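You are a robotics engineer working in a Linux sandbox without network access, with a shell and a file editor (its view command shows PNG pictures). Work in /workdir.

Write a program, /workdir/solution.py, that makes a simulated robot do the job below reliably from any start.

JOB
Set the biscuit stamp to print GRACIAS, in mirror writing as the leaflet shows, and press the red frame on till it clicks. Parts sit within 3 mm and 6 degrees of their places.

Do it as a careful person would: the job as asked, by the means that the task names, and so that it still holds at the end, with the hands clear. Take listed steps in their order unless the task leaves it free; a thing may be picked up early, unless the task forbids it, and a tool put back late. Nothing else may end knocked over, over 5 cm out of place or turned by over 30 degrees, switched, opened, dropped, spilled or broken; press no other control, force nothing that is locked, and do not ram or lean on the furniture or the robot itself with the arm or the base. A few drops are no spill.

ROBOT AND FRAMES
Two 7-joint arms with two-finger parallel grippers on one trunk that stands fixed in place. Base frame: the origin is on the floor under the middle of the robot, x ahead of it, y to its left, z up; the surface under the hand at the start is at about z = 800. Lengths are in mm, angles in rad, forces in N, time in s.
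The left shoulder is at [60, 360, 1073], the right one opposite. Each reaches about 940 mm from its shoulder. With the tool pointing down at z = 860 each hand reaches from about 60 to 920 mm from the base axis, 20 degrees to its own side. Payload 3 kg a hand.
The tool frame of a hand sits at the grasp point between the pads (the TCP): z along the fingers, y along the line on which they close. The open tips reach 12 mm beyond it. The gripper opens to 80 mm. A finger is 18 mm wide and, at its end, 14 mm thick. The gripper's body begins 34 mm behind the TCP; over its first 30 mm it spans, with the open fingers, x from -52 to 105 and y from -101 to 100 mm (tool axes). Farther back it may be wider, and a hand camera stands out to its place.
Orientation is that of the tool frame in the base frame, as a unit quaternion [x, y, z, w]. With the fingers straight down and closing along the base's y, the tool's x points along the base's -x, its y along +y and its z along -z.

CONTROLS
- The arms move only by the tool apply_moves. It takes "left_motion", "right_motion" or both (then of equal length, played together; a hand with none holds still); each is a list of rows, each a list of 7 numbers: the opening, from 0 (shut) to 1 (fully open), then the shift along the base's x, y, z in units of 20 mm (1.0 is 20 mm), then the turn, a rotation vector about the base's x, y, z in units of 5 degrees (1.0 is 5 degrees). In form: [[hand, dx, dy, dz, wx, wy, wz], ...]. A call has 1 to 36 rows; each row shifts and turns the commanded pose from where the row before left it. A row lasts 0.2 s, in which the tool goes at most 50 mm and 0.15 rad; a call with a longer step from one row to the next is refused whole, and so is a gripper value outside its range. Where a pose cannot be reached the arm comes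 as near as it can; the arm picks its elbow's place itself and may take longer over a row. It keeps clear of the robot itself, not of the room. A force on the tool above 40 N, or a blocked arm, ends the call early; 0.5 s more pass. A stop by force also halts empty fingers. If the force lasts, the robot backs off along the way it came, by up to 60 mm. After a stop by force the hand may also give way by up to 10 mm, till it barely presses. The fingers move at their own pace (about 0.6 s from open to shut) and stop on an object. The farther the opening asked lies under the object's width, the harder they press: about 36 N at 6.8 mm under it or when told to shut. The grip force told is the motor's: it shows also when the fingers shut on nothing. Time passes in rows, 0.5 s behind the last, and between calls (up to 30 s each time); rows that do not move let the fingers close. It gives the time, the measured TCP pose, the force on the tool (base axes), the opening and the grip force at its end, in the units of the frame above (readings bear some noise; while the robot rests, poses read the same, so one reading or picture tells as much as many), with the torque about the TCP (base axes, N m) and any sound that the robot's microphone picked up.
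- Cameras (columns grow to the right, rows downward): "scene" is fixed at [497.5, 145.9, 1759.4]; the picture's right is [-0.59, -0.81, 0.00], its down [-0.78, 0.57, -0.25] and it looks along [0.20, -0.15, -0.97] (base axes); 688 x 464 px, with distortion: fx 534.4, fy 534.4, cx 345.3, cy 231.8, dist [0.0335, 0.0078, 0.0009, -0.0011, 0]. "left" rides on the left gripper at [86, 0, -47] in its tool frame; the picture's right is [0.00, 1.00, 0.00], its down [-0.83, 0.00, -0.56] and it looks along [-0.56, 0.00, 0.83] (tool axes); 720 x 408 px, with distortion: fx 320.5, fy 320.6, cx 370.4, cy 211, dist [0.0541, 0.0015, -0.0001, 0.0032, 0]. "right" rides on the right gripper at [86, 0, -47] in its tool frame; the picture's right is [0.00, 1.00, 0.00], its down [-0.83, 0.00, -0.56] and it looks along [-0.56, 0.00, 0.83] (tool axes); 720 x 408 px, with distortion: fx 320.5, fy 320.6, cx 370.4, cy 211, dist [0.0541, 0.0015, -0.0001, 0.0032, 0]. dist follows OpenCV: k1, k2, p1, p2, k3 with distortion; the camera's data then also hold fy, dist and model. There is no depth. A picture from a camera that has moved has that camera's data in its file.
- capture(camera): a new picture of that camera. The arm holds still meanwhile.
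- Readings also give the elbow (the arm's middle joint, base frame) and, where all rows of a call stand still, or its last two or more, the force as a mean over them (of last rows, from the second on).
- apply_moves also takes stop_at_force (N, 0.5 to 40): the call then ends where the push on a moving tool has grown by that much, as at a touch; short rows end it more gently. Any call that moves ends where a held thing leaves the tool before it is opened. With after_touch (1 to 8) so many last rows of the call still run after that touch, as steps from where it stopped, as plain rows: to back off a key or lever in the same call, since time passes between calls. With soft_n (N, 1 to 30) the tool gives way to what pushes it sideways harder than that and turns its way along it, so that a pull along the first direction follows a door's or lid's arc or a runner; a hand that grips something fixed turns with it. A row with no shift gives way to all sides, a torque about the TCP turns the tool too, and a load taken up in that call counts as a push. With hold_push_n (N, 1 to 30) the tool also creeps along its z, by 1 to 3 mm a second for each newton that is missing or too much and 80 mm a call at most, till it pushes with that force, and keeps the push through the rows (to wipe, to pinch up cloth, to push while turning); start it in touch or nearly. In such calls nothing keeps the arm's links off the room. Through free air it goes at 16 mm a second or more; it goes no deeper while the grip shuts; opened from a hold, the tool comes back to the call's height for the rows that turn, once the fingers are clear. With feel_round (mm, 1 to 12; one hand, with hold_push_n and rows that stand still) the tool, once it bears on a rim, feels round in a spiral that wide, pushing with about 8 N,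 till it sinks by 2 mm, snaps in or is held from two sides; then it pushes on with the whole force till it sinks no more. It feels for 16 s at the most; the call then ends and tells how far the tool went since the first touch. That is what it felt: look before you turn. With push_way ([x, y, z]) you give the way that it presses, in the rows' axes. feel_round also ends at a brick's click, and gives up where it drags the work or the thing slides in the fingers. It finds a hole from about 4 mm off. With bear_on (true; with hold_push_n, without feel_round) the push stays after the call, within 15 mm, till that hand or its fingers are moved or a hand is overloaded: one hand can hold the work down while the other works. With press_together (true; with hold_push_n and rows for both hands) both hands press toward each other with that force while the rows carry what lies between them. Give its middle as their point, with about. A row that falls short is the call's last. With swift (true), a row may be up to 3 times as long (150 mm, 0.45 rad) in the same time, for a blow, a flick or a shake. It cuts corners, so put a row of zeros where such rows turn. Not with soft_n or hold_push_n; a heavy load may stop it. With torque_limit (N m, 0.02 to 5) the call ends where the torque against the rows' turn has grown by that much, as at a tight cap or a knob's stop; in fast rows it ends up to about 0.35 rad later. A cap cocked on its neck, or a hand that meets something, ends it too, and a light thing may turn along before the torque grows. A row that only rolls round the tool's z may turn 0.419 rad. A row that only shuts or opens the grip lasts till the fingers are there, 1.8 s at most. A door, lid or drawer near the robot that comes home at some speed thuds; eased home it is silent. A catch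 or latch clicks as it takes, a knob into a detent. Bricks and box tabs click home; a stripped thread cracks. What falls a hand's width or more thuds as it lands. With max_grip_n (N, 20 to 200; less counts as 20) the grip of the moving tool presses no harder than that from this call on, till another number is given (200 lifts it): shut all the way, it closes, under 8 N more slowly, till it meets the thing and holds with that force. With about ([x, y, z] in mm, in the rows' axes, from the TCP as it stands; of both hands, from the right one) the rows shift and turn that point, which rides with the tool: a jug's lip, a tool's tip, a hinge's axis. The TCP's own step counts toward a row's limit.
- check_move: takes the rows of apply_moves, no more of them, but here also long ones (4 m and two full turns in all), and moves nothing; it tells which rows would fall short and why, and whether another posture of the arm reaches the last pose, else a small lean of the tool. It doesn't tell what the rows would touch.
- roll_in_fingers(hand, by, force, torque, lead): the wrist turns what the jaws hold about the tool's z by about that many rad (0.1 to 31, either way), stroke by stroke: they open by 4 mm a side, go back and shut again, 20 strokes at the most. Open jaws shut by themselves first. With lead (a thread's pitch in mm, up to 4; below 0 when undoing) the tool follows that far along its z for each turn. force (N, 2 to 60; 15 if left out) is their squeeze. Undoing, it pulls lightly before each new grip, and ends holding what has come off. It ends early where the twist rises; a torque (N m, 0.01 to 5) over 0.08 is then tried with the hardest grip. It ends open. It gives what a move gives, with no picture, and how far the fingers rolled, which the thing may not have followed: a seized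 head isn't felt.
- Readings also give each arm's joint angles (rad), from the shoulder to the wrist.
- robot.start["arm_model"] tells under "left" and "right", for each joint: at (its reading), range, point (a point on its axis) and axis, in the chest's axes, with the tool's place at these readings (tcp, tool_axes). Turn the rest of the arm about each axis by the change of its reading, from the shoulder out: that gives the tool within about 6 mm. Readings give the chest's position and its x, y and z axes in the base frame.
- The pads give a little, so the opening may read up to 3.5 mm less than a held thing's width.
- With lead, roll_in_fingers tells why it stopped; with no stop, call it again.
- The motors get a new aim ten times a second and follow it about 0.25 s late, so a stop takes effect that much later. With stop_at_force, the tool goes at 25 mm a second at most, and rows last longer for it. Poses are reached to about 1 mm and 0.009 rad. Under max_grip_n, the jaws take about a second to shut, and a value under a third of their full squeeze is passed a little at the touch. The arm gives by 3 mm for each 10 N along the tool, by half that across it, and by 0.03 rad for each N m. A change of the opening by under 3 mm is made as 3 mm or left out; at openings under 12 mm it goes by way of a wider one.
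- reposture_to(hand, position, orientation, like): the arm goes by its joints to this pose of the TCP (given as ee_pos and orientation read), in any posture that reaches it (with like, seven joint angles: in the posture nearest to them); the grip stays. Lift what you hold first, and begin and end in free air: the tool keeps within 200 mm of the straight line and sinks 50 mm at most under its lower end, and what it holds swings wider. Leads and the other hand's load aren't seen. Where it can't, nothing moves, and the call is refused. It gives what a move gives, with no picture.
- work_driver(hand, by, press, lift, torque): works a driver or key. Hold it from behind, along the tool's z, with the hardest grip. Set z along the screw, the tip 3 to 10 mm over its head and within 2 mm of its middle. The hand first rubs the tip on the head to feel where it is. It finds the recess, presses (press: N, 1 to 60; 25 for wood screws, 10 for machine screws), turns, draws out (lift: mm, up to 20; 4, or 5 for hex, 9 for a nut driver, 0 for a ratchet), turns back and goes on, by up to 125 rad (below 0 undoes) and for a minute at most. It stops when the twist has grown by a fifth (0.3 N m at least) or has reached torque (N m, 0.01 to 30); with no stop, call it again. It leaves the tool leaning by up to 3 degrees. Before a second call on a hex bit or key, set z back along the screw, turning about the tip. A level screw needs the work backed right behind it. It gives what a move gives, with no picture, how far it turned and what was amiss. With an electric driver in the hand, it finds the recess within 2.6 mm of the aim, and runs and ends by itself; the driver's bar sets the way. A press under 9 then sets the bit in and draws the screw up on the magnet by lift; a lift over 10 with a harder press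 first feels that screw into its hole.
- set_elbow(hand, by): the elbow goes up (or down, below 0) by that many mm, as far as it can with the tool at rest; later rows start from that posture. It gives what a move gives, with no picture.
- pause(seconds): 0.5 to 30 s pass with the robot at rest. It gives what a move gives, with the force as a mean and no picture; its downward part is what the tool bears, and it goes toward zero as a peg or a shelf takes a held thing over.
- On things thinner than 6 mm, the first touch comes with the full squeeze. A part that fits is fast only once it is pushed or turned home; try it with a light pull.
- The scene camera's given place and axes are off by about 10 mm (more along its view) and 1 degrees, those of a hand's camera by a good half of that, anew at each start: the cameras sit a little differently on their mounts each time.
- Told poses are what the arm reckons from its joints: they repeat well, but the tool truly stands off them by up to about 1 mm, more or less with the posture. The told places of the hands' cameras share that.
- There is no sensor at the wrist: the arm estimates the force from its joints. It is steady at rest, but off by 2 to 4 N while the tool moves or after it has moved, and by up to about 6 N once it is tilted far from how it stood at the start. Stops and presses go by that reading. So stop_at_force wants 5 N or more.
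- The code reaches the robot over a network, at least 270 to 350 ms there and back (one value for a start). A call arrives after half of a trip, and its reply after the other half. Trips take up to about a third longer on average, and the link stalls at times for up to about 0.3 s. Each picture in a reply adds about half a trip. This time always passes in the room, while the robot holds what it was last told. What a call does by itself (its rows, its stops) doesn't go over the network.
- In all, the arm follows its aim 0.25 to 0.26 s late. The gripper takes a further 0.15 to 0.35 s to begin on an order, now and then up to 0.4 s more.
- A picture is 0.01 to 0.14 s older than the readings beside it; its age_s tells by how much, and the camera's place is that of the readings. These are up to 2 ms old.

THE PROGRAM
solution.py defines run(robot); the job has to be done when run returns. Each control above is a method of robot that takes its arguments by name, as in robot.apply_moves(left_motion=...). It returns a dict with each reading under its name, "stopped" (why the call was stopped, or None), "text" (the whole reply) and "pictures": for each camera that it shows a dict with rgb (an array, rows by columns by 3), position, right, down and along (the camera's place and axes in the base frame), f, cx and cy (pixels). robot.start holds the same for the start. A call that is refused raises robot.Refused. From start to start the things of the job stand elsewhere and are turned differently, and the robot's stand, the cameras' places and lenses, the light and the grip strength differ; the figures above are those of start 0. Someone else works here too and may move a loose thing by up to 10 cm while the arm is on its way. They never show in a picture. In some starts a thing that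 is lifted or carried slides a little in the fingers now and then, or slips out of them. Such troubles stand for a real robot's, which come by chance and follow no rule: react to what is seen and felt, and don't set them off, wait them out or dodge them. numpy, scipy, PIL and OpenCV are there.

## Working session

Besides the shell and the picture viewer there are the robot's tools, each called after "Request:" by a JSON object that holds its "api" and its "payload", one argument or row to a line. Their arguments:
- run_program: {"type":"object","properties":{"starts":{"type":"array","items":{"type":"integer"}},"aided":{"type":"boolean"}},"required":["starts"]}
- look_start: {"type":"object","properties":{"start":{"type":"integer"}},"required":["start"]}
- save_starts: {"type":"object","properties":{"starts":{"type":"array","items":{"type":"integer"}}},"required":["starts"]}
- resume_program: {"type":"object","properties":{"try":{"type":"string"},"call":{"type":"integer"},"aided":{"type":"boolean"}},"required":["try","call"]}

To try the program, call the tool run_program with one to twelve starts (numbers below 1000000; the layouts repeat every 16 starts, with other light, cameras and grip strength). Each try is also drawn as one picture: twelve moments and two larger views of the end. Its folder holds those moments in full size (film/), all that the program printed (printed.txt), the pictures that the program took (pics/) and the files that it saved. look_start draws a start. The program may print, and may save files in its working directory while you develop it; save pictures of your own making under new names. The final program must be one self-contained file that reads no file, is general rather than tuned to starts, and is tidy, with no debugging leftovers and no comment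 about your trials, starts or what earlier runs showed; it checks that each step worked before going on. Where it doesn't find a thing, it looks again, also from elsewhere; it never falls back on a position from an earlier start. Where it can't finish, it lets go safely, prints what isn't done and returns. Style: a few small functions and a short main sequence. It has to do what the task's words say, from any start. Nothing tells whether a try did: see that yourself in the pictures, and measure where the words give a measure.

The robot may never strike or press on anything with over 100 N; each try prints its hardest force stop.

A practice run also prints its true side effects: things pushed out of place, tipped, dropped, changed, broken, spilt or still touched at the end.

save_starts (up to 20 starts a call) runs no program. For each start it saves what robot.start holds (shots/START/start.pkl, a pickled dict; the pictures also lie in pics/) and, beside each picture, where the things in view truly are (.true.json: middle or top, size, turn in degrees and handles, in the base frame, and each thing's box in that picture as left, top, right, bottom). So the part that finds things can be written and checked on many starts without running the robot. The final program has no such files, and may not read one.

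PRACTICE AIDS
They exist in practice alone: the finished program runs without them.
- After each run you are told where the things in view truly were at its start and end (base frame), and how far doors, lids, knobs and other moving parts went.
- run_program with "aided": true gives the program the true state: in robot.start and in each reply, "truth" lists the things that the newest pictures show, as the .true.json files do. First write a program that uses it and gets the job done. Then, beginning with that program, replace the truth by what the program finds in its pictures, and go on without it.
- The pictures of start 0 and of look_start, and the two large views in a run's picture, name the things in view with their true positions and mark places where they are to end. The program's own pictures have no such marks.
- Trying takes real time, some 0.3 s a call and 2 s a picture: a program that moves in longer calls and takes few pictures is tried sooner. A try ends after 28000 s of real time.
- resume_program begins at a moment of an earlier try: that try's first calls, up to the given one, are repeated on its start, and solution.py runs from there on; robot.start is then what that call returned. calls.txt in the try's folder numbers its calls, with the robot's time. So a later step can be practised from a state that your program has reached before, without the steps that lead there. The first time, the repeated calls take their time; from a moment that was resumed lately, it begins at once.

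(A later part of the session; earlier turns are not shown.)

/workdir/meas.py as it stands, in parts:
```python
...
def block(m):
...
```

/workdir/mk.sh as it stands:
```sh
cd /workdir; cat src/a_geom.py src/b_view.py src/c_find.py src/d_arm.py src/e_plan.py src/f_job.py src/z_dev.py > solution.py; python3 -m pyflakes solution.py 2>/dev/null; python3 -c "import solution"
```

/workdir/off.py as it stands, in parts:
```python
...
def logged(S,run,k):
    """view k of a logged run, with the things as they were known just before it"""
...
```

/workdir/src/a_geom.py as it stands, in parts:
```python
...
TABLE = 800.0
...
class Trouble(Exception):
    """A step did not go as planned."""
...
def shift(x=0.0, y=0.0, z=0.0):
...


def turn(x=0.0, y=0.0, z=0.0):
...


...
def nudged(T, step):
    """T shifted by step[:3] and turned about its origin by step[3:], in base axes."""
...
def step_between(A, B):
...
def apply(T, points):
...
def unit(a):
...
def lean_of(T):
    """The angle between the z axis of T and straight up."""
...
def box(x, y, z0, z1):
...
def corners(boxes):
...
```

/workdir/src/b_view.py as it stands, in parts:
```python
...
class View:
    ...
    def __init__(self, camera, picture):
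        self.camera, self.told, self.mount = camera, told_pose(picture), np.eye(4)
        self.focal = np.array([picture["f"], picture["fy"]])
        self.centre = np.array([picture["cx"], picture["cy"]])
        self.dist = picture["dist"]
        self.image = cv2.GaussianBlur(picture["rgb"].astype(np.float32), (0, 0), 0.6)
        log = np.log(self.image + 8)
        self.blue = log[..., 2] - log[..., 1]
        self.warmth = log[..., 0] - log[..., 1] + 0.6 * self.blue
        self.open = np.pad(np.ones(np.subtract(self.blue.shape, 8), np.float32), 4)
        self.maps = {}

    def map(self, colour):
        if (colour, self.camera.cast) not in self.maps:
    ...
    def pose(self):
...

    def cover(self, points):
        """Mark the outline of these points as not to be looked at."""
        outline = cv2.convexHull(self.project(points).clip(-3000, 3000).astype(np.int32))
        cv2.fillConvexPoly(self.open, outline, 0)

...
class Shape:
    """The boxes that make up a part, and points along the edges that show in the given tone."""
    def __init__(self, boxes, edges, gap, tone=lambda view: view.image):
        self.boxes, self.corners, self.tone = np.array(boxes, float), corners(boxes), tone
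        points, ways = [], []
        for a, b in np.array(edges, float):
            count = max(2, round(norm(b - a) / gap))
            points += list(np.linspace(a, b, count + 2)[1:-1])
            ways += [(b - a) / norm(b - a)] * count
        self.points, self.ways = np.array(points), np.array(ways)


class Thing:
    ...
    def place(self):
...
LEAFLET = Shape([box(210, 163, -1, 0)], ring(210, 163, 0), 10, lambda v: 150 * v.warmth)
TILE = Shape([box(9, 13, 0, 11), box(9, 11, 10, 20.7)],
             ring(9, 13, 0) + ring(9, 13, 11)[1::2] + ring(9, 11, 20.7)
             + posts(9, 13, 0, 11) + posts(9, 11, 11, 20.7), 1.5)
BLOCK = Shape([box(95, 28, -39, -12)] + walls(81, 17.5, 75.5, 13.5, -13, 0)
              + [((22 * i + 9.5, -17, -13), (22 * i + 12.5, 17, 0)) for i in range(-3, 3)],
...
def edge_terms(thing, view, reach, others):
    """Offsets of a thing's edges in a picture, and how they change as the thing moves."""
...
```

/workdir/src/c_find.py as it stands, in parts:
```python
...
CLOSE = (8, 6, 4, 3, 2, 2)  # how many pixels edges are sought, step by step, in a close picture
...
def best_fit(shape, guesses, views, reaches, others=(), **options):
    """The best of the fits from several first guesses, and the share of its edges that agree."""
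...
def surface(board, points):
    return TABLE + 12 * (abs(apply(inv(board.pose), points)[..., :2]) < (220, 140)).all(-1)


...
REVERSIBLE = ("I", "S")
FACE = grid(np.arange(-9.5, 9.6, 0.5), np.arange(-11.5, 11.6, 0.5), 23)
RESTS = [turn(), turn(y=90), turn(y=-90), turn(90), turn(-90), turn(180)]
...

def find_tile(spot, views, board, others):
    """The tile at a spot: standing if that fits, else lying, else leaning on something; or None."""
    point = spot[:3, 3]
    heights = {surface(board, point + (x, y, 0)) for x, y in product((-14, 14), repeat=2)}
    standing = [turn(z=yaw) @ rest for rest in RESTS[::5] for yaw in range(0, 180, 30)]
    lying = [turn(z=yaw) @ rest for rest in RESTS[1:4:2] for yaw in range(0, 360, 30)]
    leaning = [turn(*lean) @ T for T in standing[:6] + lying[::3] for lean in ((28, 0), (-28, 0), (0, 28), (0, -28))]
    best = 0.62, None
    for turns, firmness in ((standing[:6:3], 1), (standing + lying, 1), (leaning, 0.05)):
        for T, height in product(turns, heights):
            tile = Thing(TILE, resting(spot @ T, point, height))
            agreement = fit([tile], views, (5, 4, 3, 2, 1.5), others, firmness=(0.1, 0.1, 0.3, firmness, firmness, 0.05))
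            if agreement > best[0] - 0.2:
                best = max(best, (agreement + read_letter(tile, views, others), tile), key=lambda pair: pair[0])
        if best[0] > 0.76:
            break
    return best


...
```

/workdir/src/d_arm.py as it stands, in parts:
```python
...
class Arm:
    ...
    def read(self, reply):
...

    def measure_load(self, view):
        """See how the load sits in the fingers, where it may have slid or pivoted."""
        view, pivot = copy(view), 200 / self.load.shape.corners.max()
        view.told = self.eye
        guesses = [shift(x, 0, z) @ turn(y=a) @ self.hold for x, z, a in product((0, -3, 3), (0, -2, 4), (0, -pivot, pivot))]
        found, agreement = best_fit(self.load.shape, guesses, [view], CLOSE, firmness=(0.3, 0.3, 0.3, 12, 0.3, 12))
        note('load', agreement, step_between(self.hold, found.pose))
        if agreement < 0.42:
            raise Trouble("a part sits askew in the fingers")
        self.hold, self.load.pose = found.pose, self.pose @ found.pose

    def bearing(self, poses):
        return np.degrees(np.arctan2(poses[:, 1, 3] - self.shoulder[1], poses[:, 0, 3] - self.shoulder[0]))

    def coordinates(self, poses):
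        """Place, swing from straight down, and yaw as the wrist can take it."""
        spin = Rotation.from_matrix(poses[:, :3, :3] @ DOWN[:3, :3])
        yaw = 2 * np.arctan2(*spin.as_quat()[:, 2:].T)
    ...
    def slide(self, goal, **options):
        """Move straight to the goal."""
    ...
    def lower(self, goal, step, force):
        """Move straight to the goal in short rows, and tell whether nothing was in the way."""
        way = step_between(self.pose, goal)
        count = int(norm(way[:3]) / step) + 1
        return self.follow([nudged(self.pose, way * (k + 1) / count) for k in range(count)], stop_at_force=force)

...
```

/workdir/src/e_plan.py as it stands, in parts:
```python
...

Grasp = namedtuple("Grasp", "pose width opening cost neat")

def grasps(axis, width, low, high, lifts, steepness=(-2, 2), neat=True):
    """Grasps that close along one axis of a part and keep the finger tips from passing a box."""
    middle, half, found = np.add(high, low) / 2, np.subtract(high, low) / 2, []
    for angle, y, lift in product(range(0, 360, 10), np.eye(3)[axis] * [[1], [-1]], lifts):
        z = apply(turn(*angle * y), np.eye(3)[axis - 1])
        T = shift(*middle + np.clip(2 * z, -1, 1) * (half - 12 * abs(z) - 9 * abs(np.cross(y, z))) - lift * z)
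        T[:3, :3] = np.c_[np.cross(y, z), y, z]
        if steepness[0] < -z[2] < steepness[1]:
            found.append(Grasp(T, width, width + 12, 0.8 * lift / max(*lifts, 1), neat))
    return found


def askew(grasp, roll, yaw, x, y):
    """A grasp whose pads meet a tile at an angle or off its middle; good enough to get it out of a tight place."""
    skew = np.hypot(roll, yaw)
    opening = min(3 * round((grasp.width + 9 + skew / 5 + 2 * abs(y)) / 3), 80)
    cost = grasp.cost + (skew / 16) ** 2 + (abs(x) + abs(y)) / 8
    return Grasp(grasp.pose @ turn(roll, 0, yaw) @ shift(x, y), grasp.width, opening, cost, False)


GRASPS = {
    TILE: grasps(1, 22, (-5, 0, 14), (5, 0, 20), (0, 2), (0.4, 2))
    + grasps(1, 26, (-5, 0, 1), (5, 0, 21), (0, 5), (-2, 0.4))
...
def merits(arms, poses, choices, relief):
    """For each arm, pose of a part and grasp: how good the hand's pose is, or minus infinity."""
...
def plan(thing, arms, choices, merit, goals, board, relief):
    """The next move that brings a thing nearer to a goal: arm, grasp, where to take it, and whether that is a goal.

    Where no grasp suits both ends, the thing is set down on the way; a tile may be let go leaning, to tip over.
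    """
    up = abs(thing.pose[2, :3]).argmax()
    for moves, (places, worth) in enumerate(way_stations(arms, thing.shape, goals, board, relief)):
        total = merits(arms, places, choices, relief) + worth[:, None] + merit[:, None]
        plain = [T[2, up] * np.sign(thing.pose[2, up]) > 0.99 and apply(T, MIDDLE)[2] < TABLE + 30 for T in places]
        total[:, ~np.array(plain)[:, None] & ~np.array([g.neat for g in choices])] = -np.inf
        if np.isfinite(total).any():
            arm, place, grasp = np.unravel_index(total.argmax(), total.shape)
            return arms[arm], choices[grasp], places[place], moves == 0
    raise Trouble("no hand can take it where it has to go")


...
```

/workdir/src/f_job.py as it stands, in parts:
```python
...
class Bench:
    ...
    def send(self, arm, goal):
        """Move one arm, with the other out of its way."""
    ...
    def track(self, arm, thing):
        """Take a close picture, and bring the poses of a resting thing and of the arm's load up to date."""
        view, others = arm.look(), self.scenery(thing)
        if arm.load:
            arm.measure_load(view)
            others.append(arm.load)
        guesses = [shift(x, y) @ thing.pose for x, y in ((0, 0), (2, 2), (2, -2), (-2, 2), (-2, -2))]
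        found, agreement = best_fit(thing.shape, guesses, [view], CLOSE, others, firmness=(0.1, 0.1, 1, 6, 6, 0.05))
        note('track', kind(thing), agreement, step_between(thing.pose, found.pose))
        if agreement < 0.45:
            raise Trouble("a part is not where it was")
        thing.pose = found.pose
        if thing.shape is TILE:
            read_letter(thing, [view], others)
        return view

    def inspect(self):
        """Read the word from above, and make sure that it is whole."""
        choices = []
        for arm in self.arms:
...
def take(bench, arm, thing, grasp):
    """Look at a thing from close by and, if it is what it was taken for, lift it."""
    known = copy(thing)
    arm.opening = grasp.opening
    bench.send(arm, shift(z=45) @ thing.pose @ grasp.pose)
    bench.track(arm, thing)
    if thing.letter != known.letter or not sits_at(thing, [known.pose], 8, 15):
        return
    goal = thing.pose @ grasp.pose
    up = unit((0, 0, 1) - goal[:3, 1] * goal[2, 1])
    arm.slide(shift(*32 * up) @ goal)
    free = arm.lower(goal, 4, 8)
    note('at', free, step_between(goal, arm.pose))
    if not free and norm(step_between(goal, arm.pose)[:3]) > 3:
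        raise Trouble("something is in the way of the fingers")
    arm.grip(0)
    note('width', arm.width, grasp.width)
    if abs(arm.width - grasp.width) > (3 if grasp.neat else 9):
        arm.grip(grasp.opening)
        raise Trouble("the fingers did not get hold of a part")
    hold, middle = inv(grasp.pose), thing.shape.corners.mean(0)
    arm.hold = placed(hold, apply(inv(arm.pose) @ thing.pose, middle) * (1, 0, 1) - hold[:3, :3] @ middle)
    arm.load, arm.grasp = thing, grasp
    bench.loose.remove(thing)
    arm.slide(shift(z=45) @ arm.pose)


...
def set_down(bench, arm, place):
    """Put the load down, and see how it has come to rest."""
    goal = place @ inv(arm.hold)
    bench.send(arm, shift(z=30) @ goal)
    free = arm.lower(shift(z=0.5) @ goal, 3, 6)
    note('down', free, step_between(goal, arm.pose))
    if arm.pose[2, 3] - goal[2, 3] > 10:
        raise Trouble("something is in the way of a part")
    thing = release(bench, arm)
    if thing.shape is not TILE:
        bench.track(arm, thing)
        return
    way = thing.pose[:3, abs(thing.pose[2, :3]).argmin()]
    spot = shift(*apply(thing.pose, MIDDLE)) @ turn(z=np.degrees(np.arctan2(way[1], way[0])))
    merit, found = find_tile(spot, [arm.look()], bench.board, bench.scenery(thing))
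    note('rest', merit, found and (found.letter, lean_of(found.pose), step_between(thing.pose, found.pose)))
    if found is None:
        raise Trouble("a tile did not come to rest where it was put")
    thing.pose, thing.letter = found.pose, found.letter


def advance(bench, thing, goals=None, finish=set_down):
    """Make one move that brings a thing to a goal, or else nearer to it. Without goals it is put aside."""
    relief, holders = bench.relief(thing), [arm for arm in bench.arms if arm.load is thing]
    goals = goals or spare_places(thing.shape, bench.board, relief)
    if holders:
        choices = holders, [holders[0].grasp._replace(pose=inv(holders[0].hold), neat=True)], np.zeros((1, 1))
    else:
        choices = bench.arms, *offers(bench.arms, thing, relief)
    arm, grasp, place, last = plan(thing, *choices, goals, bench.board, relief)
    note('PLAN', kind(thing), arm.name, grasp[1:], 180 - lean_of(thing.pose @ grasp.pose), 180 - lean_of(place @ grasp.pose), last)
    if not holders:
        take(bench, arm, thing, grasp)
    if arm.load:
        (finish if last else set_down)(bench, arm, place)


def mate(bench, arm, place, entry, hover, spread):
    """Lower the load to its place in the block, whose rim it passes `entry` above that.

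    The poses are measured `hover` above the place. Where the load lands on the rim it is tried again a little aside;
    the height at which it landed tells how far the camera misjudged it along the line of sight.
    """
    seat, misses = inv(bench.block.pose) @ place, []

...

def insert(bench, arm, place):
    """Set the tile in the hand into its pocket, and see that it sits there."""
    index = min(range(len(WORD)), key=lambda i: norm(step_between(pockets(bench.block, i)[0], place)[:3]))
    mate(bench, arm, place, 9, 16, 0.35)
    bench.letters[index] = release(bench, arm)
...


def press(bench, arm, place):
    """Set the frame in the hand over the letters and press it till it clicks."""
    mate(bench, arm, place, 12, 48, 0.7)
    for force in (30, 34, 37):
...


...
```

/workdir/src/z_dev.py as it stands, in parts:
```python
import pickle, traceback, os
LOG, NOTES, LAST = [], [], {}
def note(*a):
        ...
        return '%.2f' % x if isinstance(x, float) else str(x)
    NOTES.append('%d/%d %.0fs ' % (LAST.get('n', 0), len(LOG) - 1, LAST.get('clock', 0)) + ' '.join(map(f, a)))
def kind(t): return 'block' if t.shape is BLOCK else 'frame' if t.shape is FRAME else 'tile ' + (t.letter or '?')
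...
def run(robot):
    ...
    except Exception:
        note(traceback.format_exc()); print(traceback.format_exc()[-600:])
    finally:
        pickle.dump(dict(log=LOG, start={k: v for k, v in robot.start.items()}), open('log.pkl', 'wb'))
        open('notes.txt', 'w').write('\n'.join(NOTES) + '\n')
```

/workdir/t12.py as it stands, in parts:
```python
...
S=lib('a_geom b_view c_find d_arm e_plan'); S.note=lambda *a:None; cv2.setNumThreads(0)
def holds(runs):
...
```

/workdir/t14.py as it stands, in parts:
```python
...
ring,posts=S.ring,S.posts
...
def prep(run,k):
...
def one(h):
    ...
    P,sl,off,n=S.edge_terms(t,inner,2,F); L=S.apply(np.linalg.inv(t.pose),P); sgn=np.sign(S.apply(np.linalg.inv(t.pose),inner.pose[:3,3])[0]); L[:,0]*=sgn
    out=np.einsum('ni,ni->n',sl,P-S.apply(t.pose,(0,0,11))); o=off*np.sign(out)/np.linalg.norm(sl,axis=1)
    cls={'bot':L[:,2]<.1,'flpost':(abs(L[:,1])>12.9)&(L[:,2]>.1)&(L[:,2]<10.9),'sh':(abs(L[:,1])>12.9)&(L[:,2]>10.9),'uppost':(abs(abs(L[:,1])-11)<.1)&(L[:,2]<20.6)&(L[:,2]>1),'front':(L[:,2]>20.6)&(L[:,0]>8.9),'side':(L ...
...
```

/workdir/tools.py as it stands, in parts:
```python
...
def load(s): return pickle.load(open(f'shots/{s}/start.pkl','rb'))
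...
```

View /workdir/v/a.png

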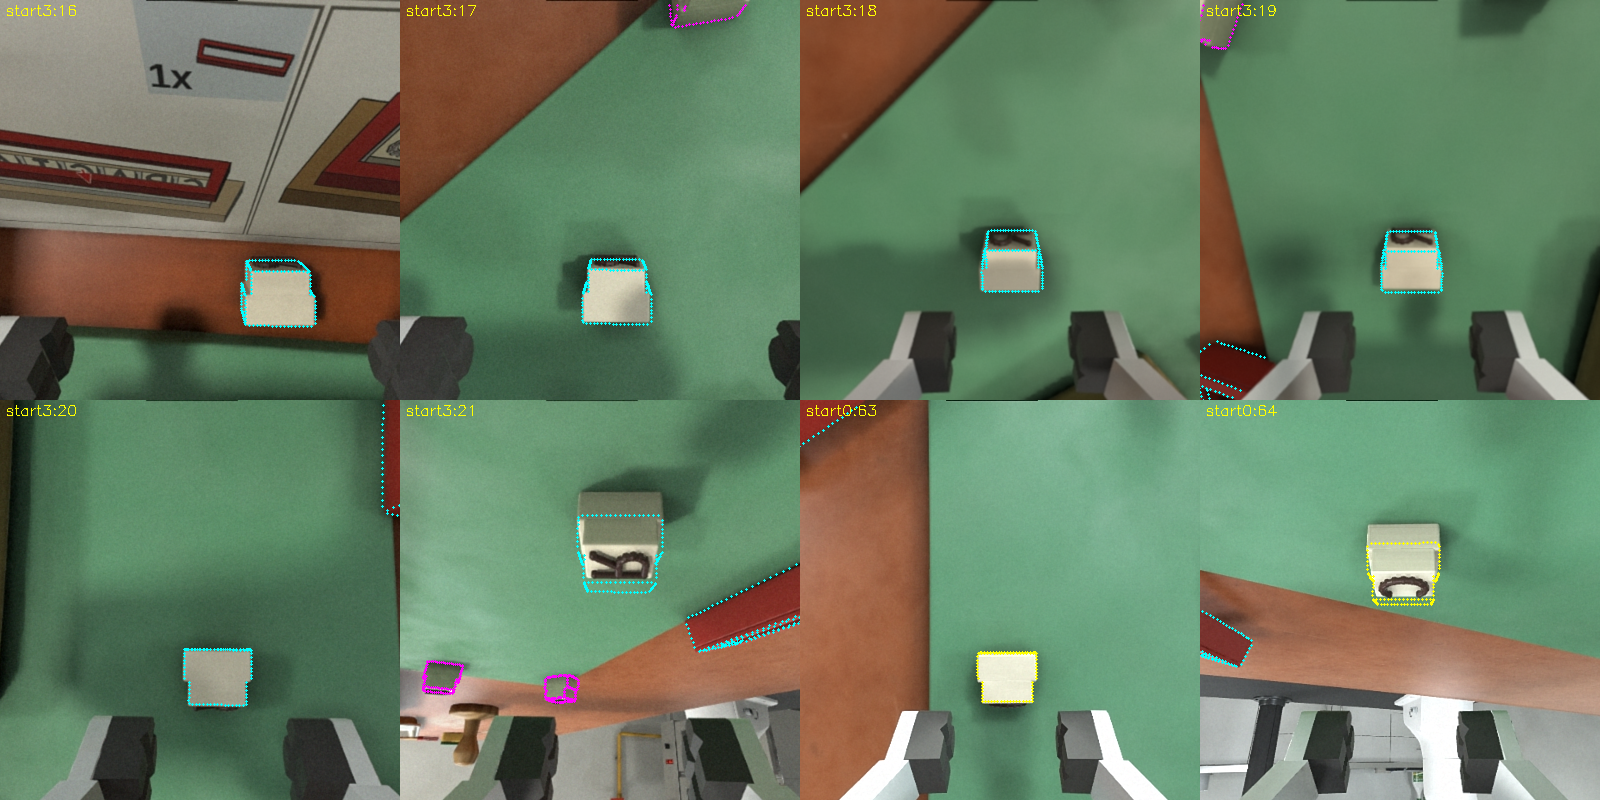

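```bash
cd /workdir
python3 - <<'EOF'
p='src/b_view.py'; s=open(p).read()
a=s.index('TILE = Shape'); b=s.index('BLOCK = Shape')
s=s[:a]+'''TILE = Shape([box(8.9, 12.9, 0.1, 11), box(8.9, 10.9, 10, 21)],
             ring(8.9, 12.9, 0.1) + ring(8.9, 12.95, 11)[1::2] + ring(8.9, 10.95, 21)
             + posts(8.95, 12.95, 0, 11) + posts(8.95, 10.95, 11, 21), 1.5)
'''+s[b:]
s=s.replace('''        self.open = np.pad(np.ones(np.subtract(self.blue.shape, 8), np.float32), 4)
        self.maps = {}
''','''        self.maps = {}
        self.uncover()
''')
s=s.replace('''    def cover(self, points):''','''    def uncover(self):
        self.open = np.pad(np.ones(np.subtract(self.blue.shape, 8), np.float32), 4)

    def cover(self, points):''')
s=s.replace("self.points, self.ways = np.array(points), np.array(ways)","self.points, self.ways = np.array(points), np.array(ways)")
open(p,'w').write(s)

p='src/c_find.py'; s=open(p).read()
s=s.replace("np.arange(-11.5, 11.6, 0.5), 23)","np.arange(-11.5, 11.6, 0.5), 22.2)")
s=s.replace('''    return TABLE + 12 * (abs(apply(inv(board.pose), points)[..., :2]) < (220, 140)).all(-1)''','''    """The height of the board or the table under each point."""
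    return board.place[2] - 12 * (abs(apply(inv(board.pose), points)[..., :2]) > (220, 140)).any(-1)''')
s=s.replace("firmness=(0.1, 0.1, 0.3, firmness, firmness, 0.05)","firmness=(0.1, 0.1, firmness, firmness, firmness, 0.05)")
s=s.replace('''def find_tile(''','''def settled(T):
    """How a tile that is let go at this pose comes to rest: tipped onto its nearest face."""
    axis = abs(T[2, :3]).argmax()
    tip = Rotation.align_vectors([(0, 0, 1)], [T[:3, axis] * np.sign(T[2, axis])])[0].as_rotvec()
    lowest = min(apply(T, TILE.corners), key=lambda corner: corner[2])
    return shift(*lowest) @ turn(*np.degrees(tip)) @ shift(*-lowest) @ T


def find_tile(''')
open(p,'w').write(s)

p='src/d_arm.py'; s=open(p).read()
a=s.index('    def measure_load'); b=s.index('    def bearing')
s=s[:a]+'''    def measure_load(self, view):
        """See how the load sits in the fingers: as it was taken, unless it has clearly slid or pivoted."""
        view, shape, half = copy(view), self.load.shape, self.grasp.width / 2 + 0.3
        view.told = self.eye
        view.uncover()
        fingers = [Thing(Shape([box(8.5, 14, -34, 11.5)], [], 1), shift(y=side * (half + 14))) for side in (-1, 1)]
        pivots = np.array([0, -1, 1]) * 170 / shape.corners.max()
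        slid = [shift(x, 0, z) @ turn(y=a) @ self.hold for x, z, a in product((0, -3, 3), (0, -3, 3), pivots)]
        fits = [best_fit(shape, [self.hold], [view], CLOSE[2:], fingers, firmness=(0.3, 0.3, 3, 6, 3, 6)),
                best_fit(shape, slid, [view], CLOSE, fingers, firmness=(0.3, 0.3, 0.3, 3, 0.3, 3))]
        found, agreement = fits[int(fits[1][1] > fits[0][1] + 0.08)]
        note('load', agreement, step_between(self.hold, found.pose), *([] if found is fits[1][0] else ['alt', fits[1][1], step_between(self.hold, fits[1][0].pose)[::2]]), fits[0][1])
        if agreement < 0.42:
            raise Trouble("a part sits askew in the fingers")
        self.hold, self.load.pose = found.pose, self.pose @ found.pose

'''+s[b:]
s=s.replace("count = int(norm(way[:3]) / step) + 1","count = int(max(norm(way[:3]) / step, norm(way[3:]) / 4)) + 1")
open(p,'w').write(s)

p='src/e_plan.py'; s=open(p).read()
s=s.replace('''Grasp = namedtuple("Grasp", "pose width opening cost neat")''','''# The tool's pose on the part, and that pose once the pads have squared the part up.
Grasp = namedtuple("Grasp", "pose squared width opening cost neat")''')
s=s.replace("Grasp(T, width, width + 12,","Grasp(T, T, width, width + 12,")
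s=s.replace("Grasp(grasp.pose @ turn(roll, 0, yaw) @ shift(x, y), grasp.width","Grasp(grasp.pose @ turn(roll, 0, yaw) @ shift(x, y), grasp.pose, grasp.width")
s=s.replace("grasps(1, 22, (-5, 0, 14), (5, 0, 20), (0, 2), (0.4, 2))","grasps(1, 22, (-5, 0, 13), (5, 0, 20), (0,), (0.4, 2))")
s=s.replace("        total = merits(arms, places, choices, relief) + worth","        total = merits(arms, places, [g._replace(pose=g.squared) for g in choices], relief) + worth")
open(p,'w').write(s)

p='src/f_job.py'; s=open(p).read()
s=s.replace("hold, middle = inv(grasp.pose), thing","hold, middle = inv(grasp.squared), thing")
s=s.replace("_replace(pose=inv(holders[0].hold), neat=True)","_replace(squared=inv(holders[0].hold), neat=True)")
s=s.replace("grasp[1:], 180 - lean_of(thing.pose @ grasp.pose), 180 - lean_of(place @ grasp.pose)","grasp[2:], 180 - lean_of(thing.pose @ grasp.pose), 180 - lean_of(place @ grasp.squared)")
a=s.index('    if thing.shape is not TILE:\n        bench.track'); b=s.index('def advance')
s=s[:a]+'''    if thing.shape is TILE:
        thing.pose = settled(thing.pose)
    thing.pose = shift(z=surface(bench.board, thing.place) - apply(thing.pose, thing.shape.corners)[:, 2].min()) @ thing.pose
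    bench.track(arm, thing)


'''+s[b:]
s=s.replace('''        guesses = [shift(x, y) @ thing.pose for x, y in ((0, 0), (2, 2), (2, -2), (-2, 2), (-2, -2))]
        found, agreement = best_fit(thing.shape, guesses, [view], CLOSE, others, firmness=(0.1, 0.1, 1, 6, 6, 0.05))''','''        guesses = [nudged(thing.pose, np.array([x, y, 0, 0, 0, yaw])) for (x, y), yaw in product(
            ((0, 0), (2, 2), (2, -2), (-2, 2), (-2, -2)), (0, -12, 12) if thing.shape is TILE else (0,))]
        found, agreement = best_fit(thing.shape, guesses, [view], CLOSE, others, firmness=(0.1, 0.1, 5, 6, 6, 0.05))''')
s=s.replace("note('track', kind(thing), agreement, step_between(thing.pose, found.pose))","note('track', kind(thing), agreement, step_between(thing.pose, found.pose), lean_of(found.pose))")
a=s.index('def mate('); b=s.index('def insert(')
s=s[:a]+'''def mate(bench, arm, place, entry, spread):
    """Lower the load to its place in the block, whose rim it passes `entry` above that.

    Where the load lands on the rim it is tried again a little aside; the height at which it landed
    tells how far the camera misjudged it along the line of sight.
    """
    seat, misses = inv(bench.block.pose) @ place, []

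    def tool(height, aside=(0, 0)):
        return bench.block.pose @ shift(*aside, height) @ seat @ inv(arm.hold)

    def height():
        return arm.pose[2, 3] - tool(0)[2, 3]

    bench.send(arm, tool(entry + 34))
    for attempt in range(12):
        view = bench.track(arm, bench.block)
        ray = unit(arm.load.place - view.pose[:3, 3]) @ bench.block.pose[:3, :3]
        aside = np.mean(misses or [0]) * ray[:2] * ray[2] / (ray[2] ** 2 + 0.05)
        aside += spread * np.sqrt(attempt) * np.array([1.5 * np.cos(2.4 * attempt), np.sin(2.4 * attempt)])
        arm.slide(tool(entry + 20, aside))
        all(arm.lower(tool(z, aside), step, 6) for z, step in ((entry + 6, 5), (entry + 2.5, 3), (-2, 1.5)))
        if 1.5 < height() < entry - 3:
            arm.lower(shift(z=-height() - 2) @ arm.pose, 1, 10)
        note('MATE', attempt, aside, step_between(tool(0), arm.pose) @ np.kron(np.eye(2), bench.block.pose[:3, :3]))
        if height() < 2.5:
            return
        misses += [height() - entry] * int(abs(height() - entry) < 3)
        arm.slide(tool(entry + 34))
    raise Trouble("a part does not go into its place")


'''+s[b:]
s=s.replace("mate(bench, arm, place, 9, 16, 0.35)","mate(bench, arm, place, 9, 0.35)").replace("mate(bench, arm, place, 12, 48, 0.7)","mate(bench, arm, place, 12, 0.7)")
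open(p,'w').write(s)

p='src/z_dev.py'; s=open(p).read()
s=s.replace("    NOTES.append(","    if a[0] == 'MATE': MATES.append((len(LOG) - 1, LAST['r']))\n    NOTES.append(").replace("LOG, NOTES, LAST = [], [], {}","LOG, NOTES, LAST, MATES = [], [], {}, []").replace("dict(log=LOG, ","dict(log=LOG, mates=MATES, ")
s=s.replace("print(traceback.format_exc()[-600:])","print(traceback.format_exc()[-150:])")
open(p,'w').write(s)
EOF
sh mk.sh; cat > t17.py <<'EOF'
from t12 import *
import random
H=holds(['020_start%d'%n for n in (0,1,2,3,4,5,9,14)]+['015_start0','015_start1'])
def one(h):
    run,ks,hold=h; v,arm,things,fx=logged(S,run,ks[0]); N=[]; S.note=lambda *a:N.append(a); w=22 if arm.width>19.5 else 18
    arm.grasp=S.Grasp(0,0,w,0,0,0); arm.hold=hold; rng=np.random.default_rng(ks[0]); E=[]
    try:
        arm.measure_load(v); ref=arm.hold
        for i in range(5):
            x,z,a=rng.uniform(-1,1,3)*(4,4,12); arm.hold=S.shift(x,0,z)@S.turn(y=a)@ref; arm.measure_load(v); E.append(S.step_between(ref,arm.hold)[::2])
    except S.Trouble: pass
    n=N[0]; return '%s %2d q%.2f %s '%(run[1:3]+run[9:],ks[0],n[1],n[2][::2].round(1))+('alt %.2f %s'%(n[4],n[5].round(1)) if len(n)>4 else 'SLID %.2f'%n[3])+' max err %s'%(np.abs(E).max(0).round(1) if E else '')
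for r in Pool(2).map(one,H): print(r)
EOF
export OMP_NUM_THREADS=1 OPENBLAS_NUM_THREADS=1; python3 t17.py
```

```text
200 12 q0.51 [-0.8  0.5 -0.3] alt 0.59 [-1.4  1.6  3. ] max err [1.1 1.1 0.8]
200 16 q0.67 [ 0.1 -0.1 -0.2] alt 0.70 [ 0.1 -0.2 -0.4] max err [0.2 0.2 0.4]
200 20 q0.68 [0.  0.6 2.4] SLID 0.50 max err [0.  0.1 0.2]
200 26 q0.62 [-0.9  0.7 -1. ] SLID 0.52 max err [0.8 0.5 2.1]
200 77 q0.56 [-1.3  0.2 -0.1] alt 0.63 [-0.9 -0.   1.1] max err [0.3 0.2 1.9]
201 12 q0.67 [ 0.2 -0.2  0.3] alt 0.71 [ 0.2 -0.   0.8] max err [0.1 0.1 0.4]
201 17 q0.82 [-0.3  0.3  1.5] SLID 0.67 max err [0.  0.  0.1]
201 23 q0.75 [-0.7  0.1  0.1] alt 0.76 [-0.9  0.3  0.1] max err [0.2 0.5 3.2]
201 27 q0.67 [-0.9  0.5 -0.2] alt 0.67 [0.5 0.3 2.6] max err [1.4 0.1 2.8]
202 12 q0.68 [-1.   1.   0.8] SLID 0.58 max err [0.  0.1 0.2]
202 17 q0.61 [-0.3 -0.1  0. ] alt 0.63 [-0.1 -0.2  0.8] max err [0.1 0.1 0.7]
203 12 q0.61 [ 0.3 -0.2 -0.2] alt 0.64 [ 0.5 -0.5 -0.5] max err [0.2 0.3 0.4]
203 34 q0.71 [-0.3 -0.6 -0.1] alt 0.73 [-0.1 -0.8 -0.3] max err [0.2 0.3 0.4]
203 51 q0.67 [ 0.2 -0.2 -0.1] alt 0.72 [ 0.  -0.5 -2.8] max err [0.2 0.3 2.7]
203 55 q0.68 [-0.2 -0.5  0.4] alt 0.72 [ 0.1 -0.5  1. ] max err [0.3 0.1 0.5]
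203 91 q0.65 [-0.5 -0.2 -1.3] SLID 0.52 max err [0.3 0.5 5.8]
203 95 q0.67 [-1.1 -0.1 -0.6] alt 0.75 [-1.2 -0.3 -1.6] max err [0.2 0.1 1. ]
204 24 q0.56 [ 0.3 -0.3  0.3] alt 0.64 [-0.3 -0.7 -1. ] max err [0.7 0.6 1.7]
204 30 q0.69 [ 0.1 -0.2  2.1] SLID 0.61 max err [0.5 0.5 0.3]
204 37 q0.69 [-0.3  0.1  0.2] alt 0.68 [-0.4  0.2  0.5] max err [1.2 2.2 4.7]
204 41 q0.79 [-0.6 -0.1  0.1] alt 0.79 [-0.4 -0.3  0.1] max err [0.8 0.1 3.4]
204 47 q0.70 [-0.1 -0.3  1.4] SLID 0.57 max err [1.  1.4 2. ]
205 12 q0.68 [-0.3 -0.4  0.1] alt 0.70 [-0.1 -0.5  0.2] max err [0.3 0.2 0.2]
205 16 q0.55 [0. 0. 0.] alt 0.61 [-0.2  0.4  0.8] max err [0.3 0.7 1.6]
205 53 q0.67 [ 0.2 -0.2  0.2] alt 0.71 [ 0.3 -0.3  0.4] max err [1.2 0.3 3. ]
209 12 q0.65 [0.1 2.2 5.5] SLID 0.53 max err [0.1 0.1 0.1]
209 16 q0.61 [-0.7  1.6 -1.2] SLID 0.38 max err [0.2 0.  1.2]
2014 14 q0.69 [ 0.3  2.6 -0.4] SLID 0.43 max err [0. 0. 0.]
150 12 q0.56 [-0.4  3.2  4.1] SLID 0.37 max err [1.4 0.9 4.7]
150 21 q0.66 [-0.3  0.   0.1] alt 0.69 [  0.   -0.9 -15.3] max err [1.8 1.5 4. ]
150 26 q0.57 [-11.7   0.4  -9.4] SLID 0.33 max err [2.9 0.9 2.4]
150 39 q0.63 [-0.5  1.2  3.9] SLID 0.52 max err [0.2 0.5 1.8]
150 46 q0.42 [-2.  -3.5  0.4] SLID 0.14 max err 
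151 12 q0.67 [-0.4  0.3  0. ] alt 0.72 [-0.7  0.6  0.2] max err [0.4 0.3 0.2]
151 36 q0.70 [-0.   0.1 -0.2] alt 0.69 [-0.1  0.1 -0.4] max err [1.6 0.2 9.3]
151 45 q0.70 [-0.4  0.4  0.5] alt 0.77 [-0.6  0.9  1.3] max err [0.3 0.5 1. ]
151 50 q0.71 [-1.   0.4  0.2] alt 0.72 [-1.3  0.9  0.7] max err [0.4 0.5 0.6]
151 57 q0.66 [-0.2  0.6 -0.1] alt 0.70 [-0.6  0.9  0.2] max err [0.7 0.5 0.4]
151 64 q0.65 [-0.1  0.4  0.4] alt 0.68 [-0.3  0.6  1.3] max err [0.3 0.3 1. ]
151 71 q0.71 [-0.6  0.2  0.4] alt 0.74 [-0.8  0.7  1.2] max err [0.3 0.5 0.8]
151 76 q0.60 [-0.4  0.2  0.1] alt 0.63 [0.1 0.5 5.8] max err [0.6 0.4 6. ]
```

```bash
cd /workdir && cat > t18.py <<'EOF'
from t14 import *
def one(h):
    run,ks,hold=h; v,arm,inner,F=prep(run,ks[0])
    t,q=S.best_fit(S.TILE,[S.shift(x,0,z)@hold for x,z in((0,0),(1,1),(-1,-1),(-1,1),(1,-1),(0,2))],[inner],(5,4,3,2,2),F,firmness=(.3,.3,.3,1,60,1))
    d=S.step_between(hold,t.pose)
    P,sl,off,n=S.edge_terms(t,inner,2.5,F); L=S.apply(np.linalg.inv(t.pose),P); e=S.apply(np.linalg.inv(t.pose),inner.pose[:3,3]); L[:,0]*=np.sign(e[0])
    out=np.einsum('ni,ni->n',sl,P-S.apply(t.pose,(0,0,11))); o=off*np.sign(out)/np.linalg.norm(sl,axis=1)
    cls={'bot':L[:,2]<.2,'flpost':(abs(L[:,1])>12.8)&(L[:,2]>.2)&(L[:,2]<10.9),'uppost':(abs(abs(L[:,1])-11)<.2)&(L[:,2]<20.6)&(L[:,2]>1),'front':(L[:,2]>20.9)&(L[:,0]>8.8),'back':(L[:,2]>20.9)&(L[:,0]<-8.8)}
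    r=[np.median(o[m]) if m.any() else np.nan for m in cls.values()]
    inc=np.degrees(np.arctan2(abs(e[0]),e[2]-21))
    # raw profiles along the middle column
    return inc,'%s %2d inc %2.0f q%.2f %s %s'%(run[1:3]+run[9:],ks[0],inc,q,d.round(1),np.round(r,2)),r
R=sorted(Pool(2).map(one,H),key=lambda r:r[0])
for r in R: print(r[1])
print(np.nanmedian([r[2] for r in R],0))
EOF
export OMP_NUM_THREADS=1 OPENBLAS_NUM_THREADS=1; python3 t18.py
```

```text
2014 14 inc  1 q0.70 [ 0.3  0.5  2.7 -0.4 -0.  -0.3] [-0.03 -0.09  0.    0.17  0.04]
150 21 inc 23 q0.68 [-0.4  0.3  0.1 -1.   0.   0.2] [-0.04  0.02  0.04 -0.26 -0.06]
200 16 inc 23 q0.68 [ 0.2  0.3 -0.2 -0.5 -0.  -0.6] [-0.05  0.02 -0.06  0.11  0.08]
200 20 inc 36 q0.55 [-0.9  0.5  1.4 -0.3 -0.  -0.5] [-0.03  0.11  0.1  -0.02 -0.07]
150 26 inc 36 q0.39 [-0.6  0.6  0.7  0.1 -0.  -0.2] [-0.02 -0.12  0.1   0.15 -0.5 ]
151 71 inc 43 q0.64 [-0.8  0.3  0.4 -0.7  0.   0.1] [ 0.03  0.09  0.1  -0.28 -0.05]
151 50 inc 43 q0.72 [-1.4  0.3  0.8 -0.6  0.  -0.1] [ 0.03  0.11  0.12 -0.16 -0.05]
201 23 inc 44 q0.76 [-0.9  0.3  0.3 -0.5  0.   0.3] [-0.01  0.09  0.17 -0.05 -0.07]
203 91 inc 47 q0.58 [-1.   0.6  0.6 -1.7 -0.   0.3] [-0.1  -0.01  0.09 -0.13  0.05]
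202 12 inc 47 q0.60 [-0.9  0.4  0.7 -0.5  0.  -0.1] [ 0.06 -0.05  0.17  0.17 -0.22]
203 12 inc 47 q0.61 [ 0.3 -0.  -0.2  0.3 -0.  -0.4] [-0.06 -0.16  0.18 -0.04 -0.  ]
203 51 inc 47 q0.66 [ 0.3  0.5 -0.3 -0.2 -0.   0.1] [-0.1   0.09  0.12 -0.03 -0.01]
204 30 inc 48 q0.61 [-0.2  0.9 -0.2 -0.8  0.   0.3] [-0.04 -0.07  0.1   0.57 -0.02]
151 76 inc 49 q0.65 [-0.5 -0.5  0.3  1.1  0.   0.7] [-0.    0.09  0.05  0.13 -0.01]
209 12 inc 49 q0.64 [-0.8  0.1  0.9  1.2 -0.  -1.1] [ 0.02  0.07  0.04  0.46 -0.16]
151 12 inc 50 q0.70 [-0.6  0.1  0.5  0.5  0.  -0.1] [-0.03  0.06  0.09  0.01 -0.07]
151 64 inc 50 q0.64 [-0.3  0.   0.5  0.4  0.  -0.3] [-0.01  0.09  0.11  0.28 -0.04]
151 36 inc 50 q0.69 [-0.1 -0.   0.2 -0.1 -0.  -0. ] [-0.1   0.07  0.11 -0.04  0.01]
201 12 inc 50 q0.67 [ 0.4  0.4 -0.4 -0.3  0.   0.1] [ 0.02  0.02  0.03  0.07 -0.26]
151 45 inc 54 q0.66 [-0.9  0.2  0.9 -0.3  0.   0.5] [ 0.09  0.18  0.11  0.28 -0.09]
201 17 inc 54 q0.67 [-0.6 -0.1  0.3  0.8  0.   0.1] [ 0.01  0.11  0.11  0.33 -0.08]
204 41 inc 55 q0.78 [-0.5  0.3 -0.2 -0.1  0.  -0.2] [-0.01  0.12  0.03  0.01 -0.11]
202 17 inc 58 q0.63 [-0.3  0.1 -0.2  0.3  0.   0.1] [-0.03  0.11  0.14  0.03 -0.07]
203 95 inc 58 q0.64 [-1.  -0.  -0.1  0.4 -0.  -0.2] [-0.09 -0.01  0.16 -0.29  0.03]
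203 34 inc 58 q0.74 [-0.   0.1 -0.8 -0.2 -0.   0.2] [-0.01  0.02  0.05 -0.06  0.13]
203 55 inc 59 q0.68 [ 0.1  0.4 -0.8 -0.5  0.   0.1] [ 0.02  0.03  0.08  0.09 -0.2 ]
204 24 inc 59 q0.59 [-0.6  0.8  0.  -1.3 -0.   1. ] [-0.1   0.01  0.2   0.01  0.08]
205 53 inc 59 q0.70 [ 0.2  0.5 -0.3 -0.4  0.   0.3] [-0.01  0.07  0.15  0.07 -0.03]
204 47 inc 59 q0.62 [-0.6  0.4 -0.1 -0.1  0.   0.1] [-0.01  0.22  0.25  0.29 -0.05]
209 16 inc 60 q0.56 [-0.4  0.2  1.5  0.1  0.   0.1] [ 0.03 -0.03  0.09 -0.    0.04]
205 12 inc 60 q0.68 [-0.2  0.4 -0.5 -0.2  0.   0.6] [-0.05  0.07  0.14  0.03 -0.08]
150 46 inc 66 q0.40 [-3.8  0.4  7.4 -0.3 -0.  -0.2] [-0.07  0.11 -0.15 -0.01 -0.43]
150 12 inc 67 q0.60 [-0.3 -0.2  2.2  0.4  0.  -0.1] [ 0.05  0.03  0.06  0.07 -0.09]
150 39 inc 68 q0.54 [-0.2  0.   1.2  0.4  0.   0.2] [-0.09  0.05  0.09  0.53 -0.13]
200 12 inc 68 q0.65 [-1.7 -0.1  1.4  0.9  0.   0. ] [-0.02  0.11  0.11  0.    0.46]
200 26 inc 68 q0.57 [-0.3  0.3  0.3 -0.   0.   0.4] [ 0.03  0.03  0.04  0.3  -0.08]
204 37 inc 69 q0.72 [-0.5  0.5  0.2  0.8 -0.   0.2] [ 0.09 -0.01 -0.04  0.09  0.04]
200 77 inc 69 q0.61 [-1.7  0.2  0.6 -0.3 -0.   0.2] [ 0.02  0.21  0.04 -0.05  0.19]
205 16 inc 69 q0.59 [-0.2  0.4  0.2 -0.   0.   0.7] [ 0.03  0.01  0.05  0.13 -0.  ]
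151 57 inc 74 q0.68 [-0.8  0.1  1.  -0.1 -0.   0. ] [-0.    0.16 -0.03  0.01 -0.02]
201 27 inc 74 q0.70 [-1.1  0.3  0.7 -0.2 -0.   0.2] [-0.06  0.15  0.03 -0.07 -0.08]
[-0.01  0.07  0.09  0.03 -0.05]
```

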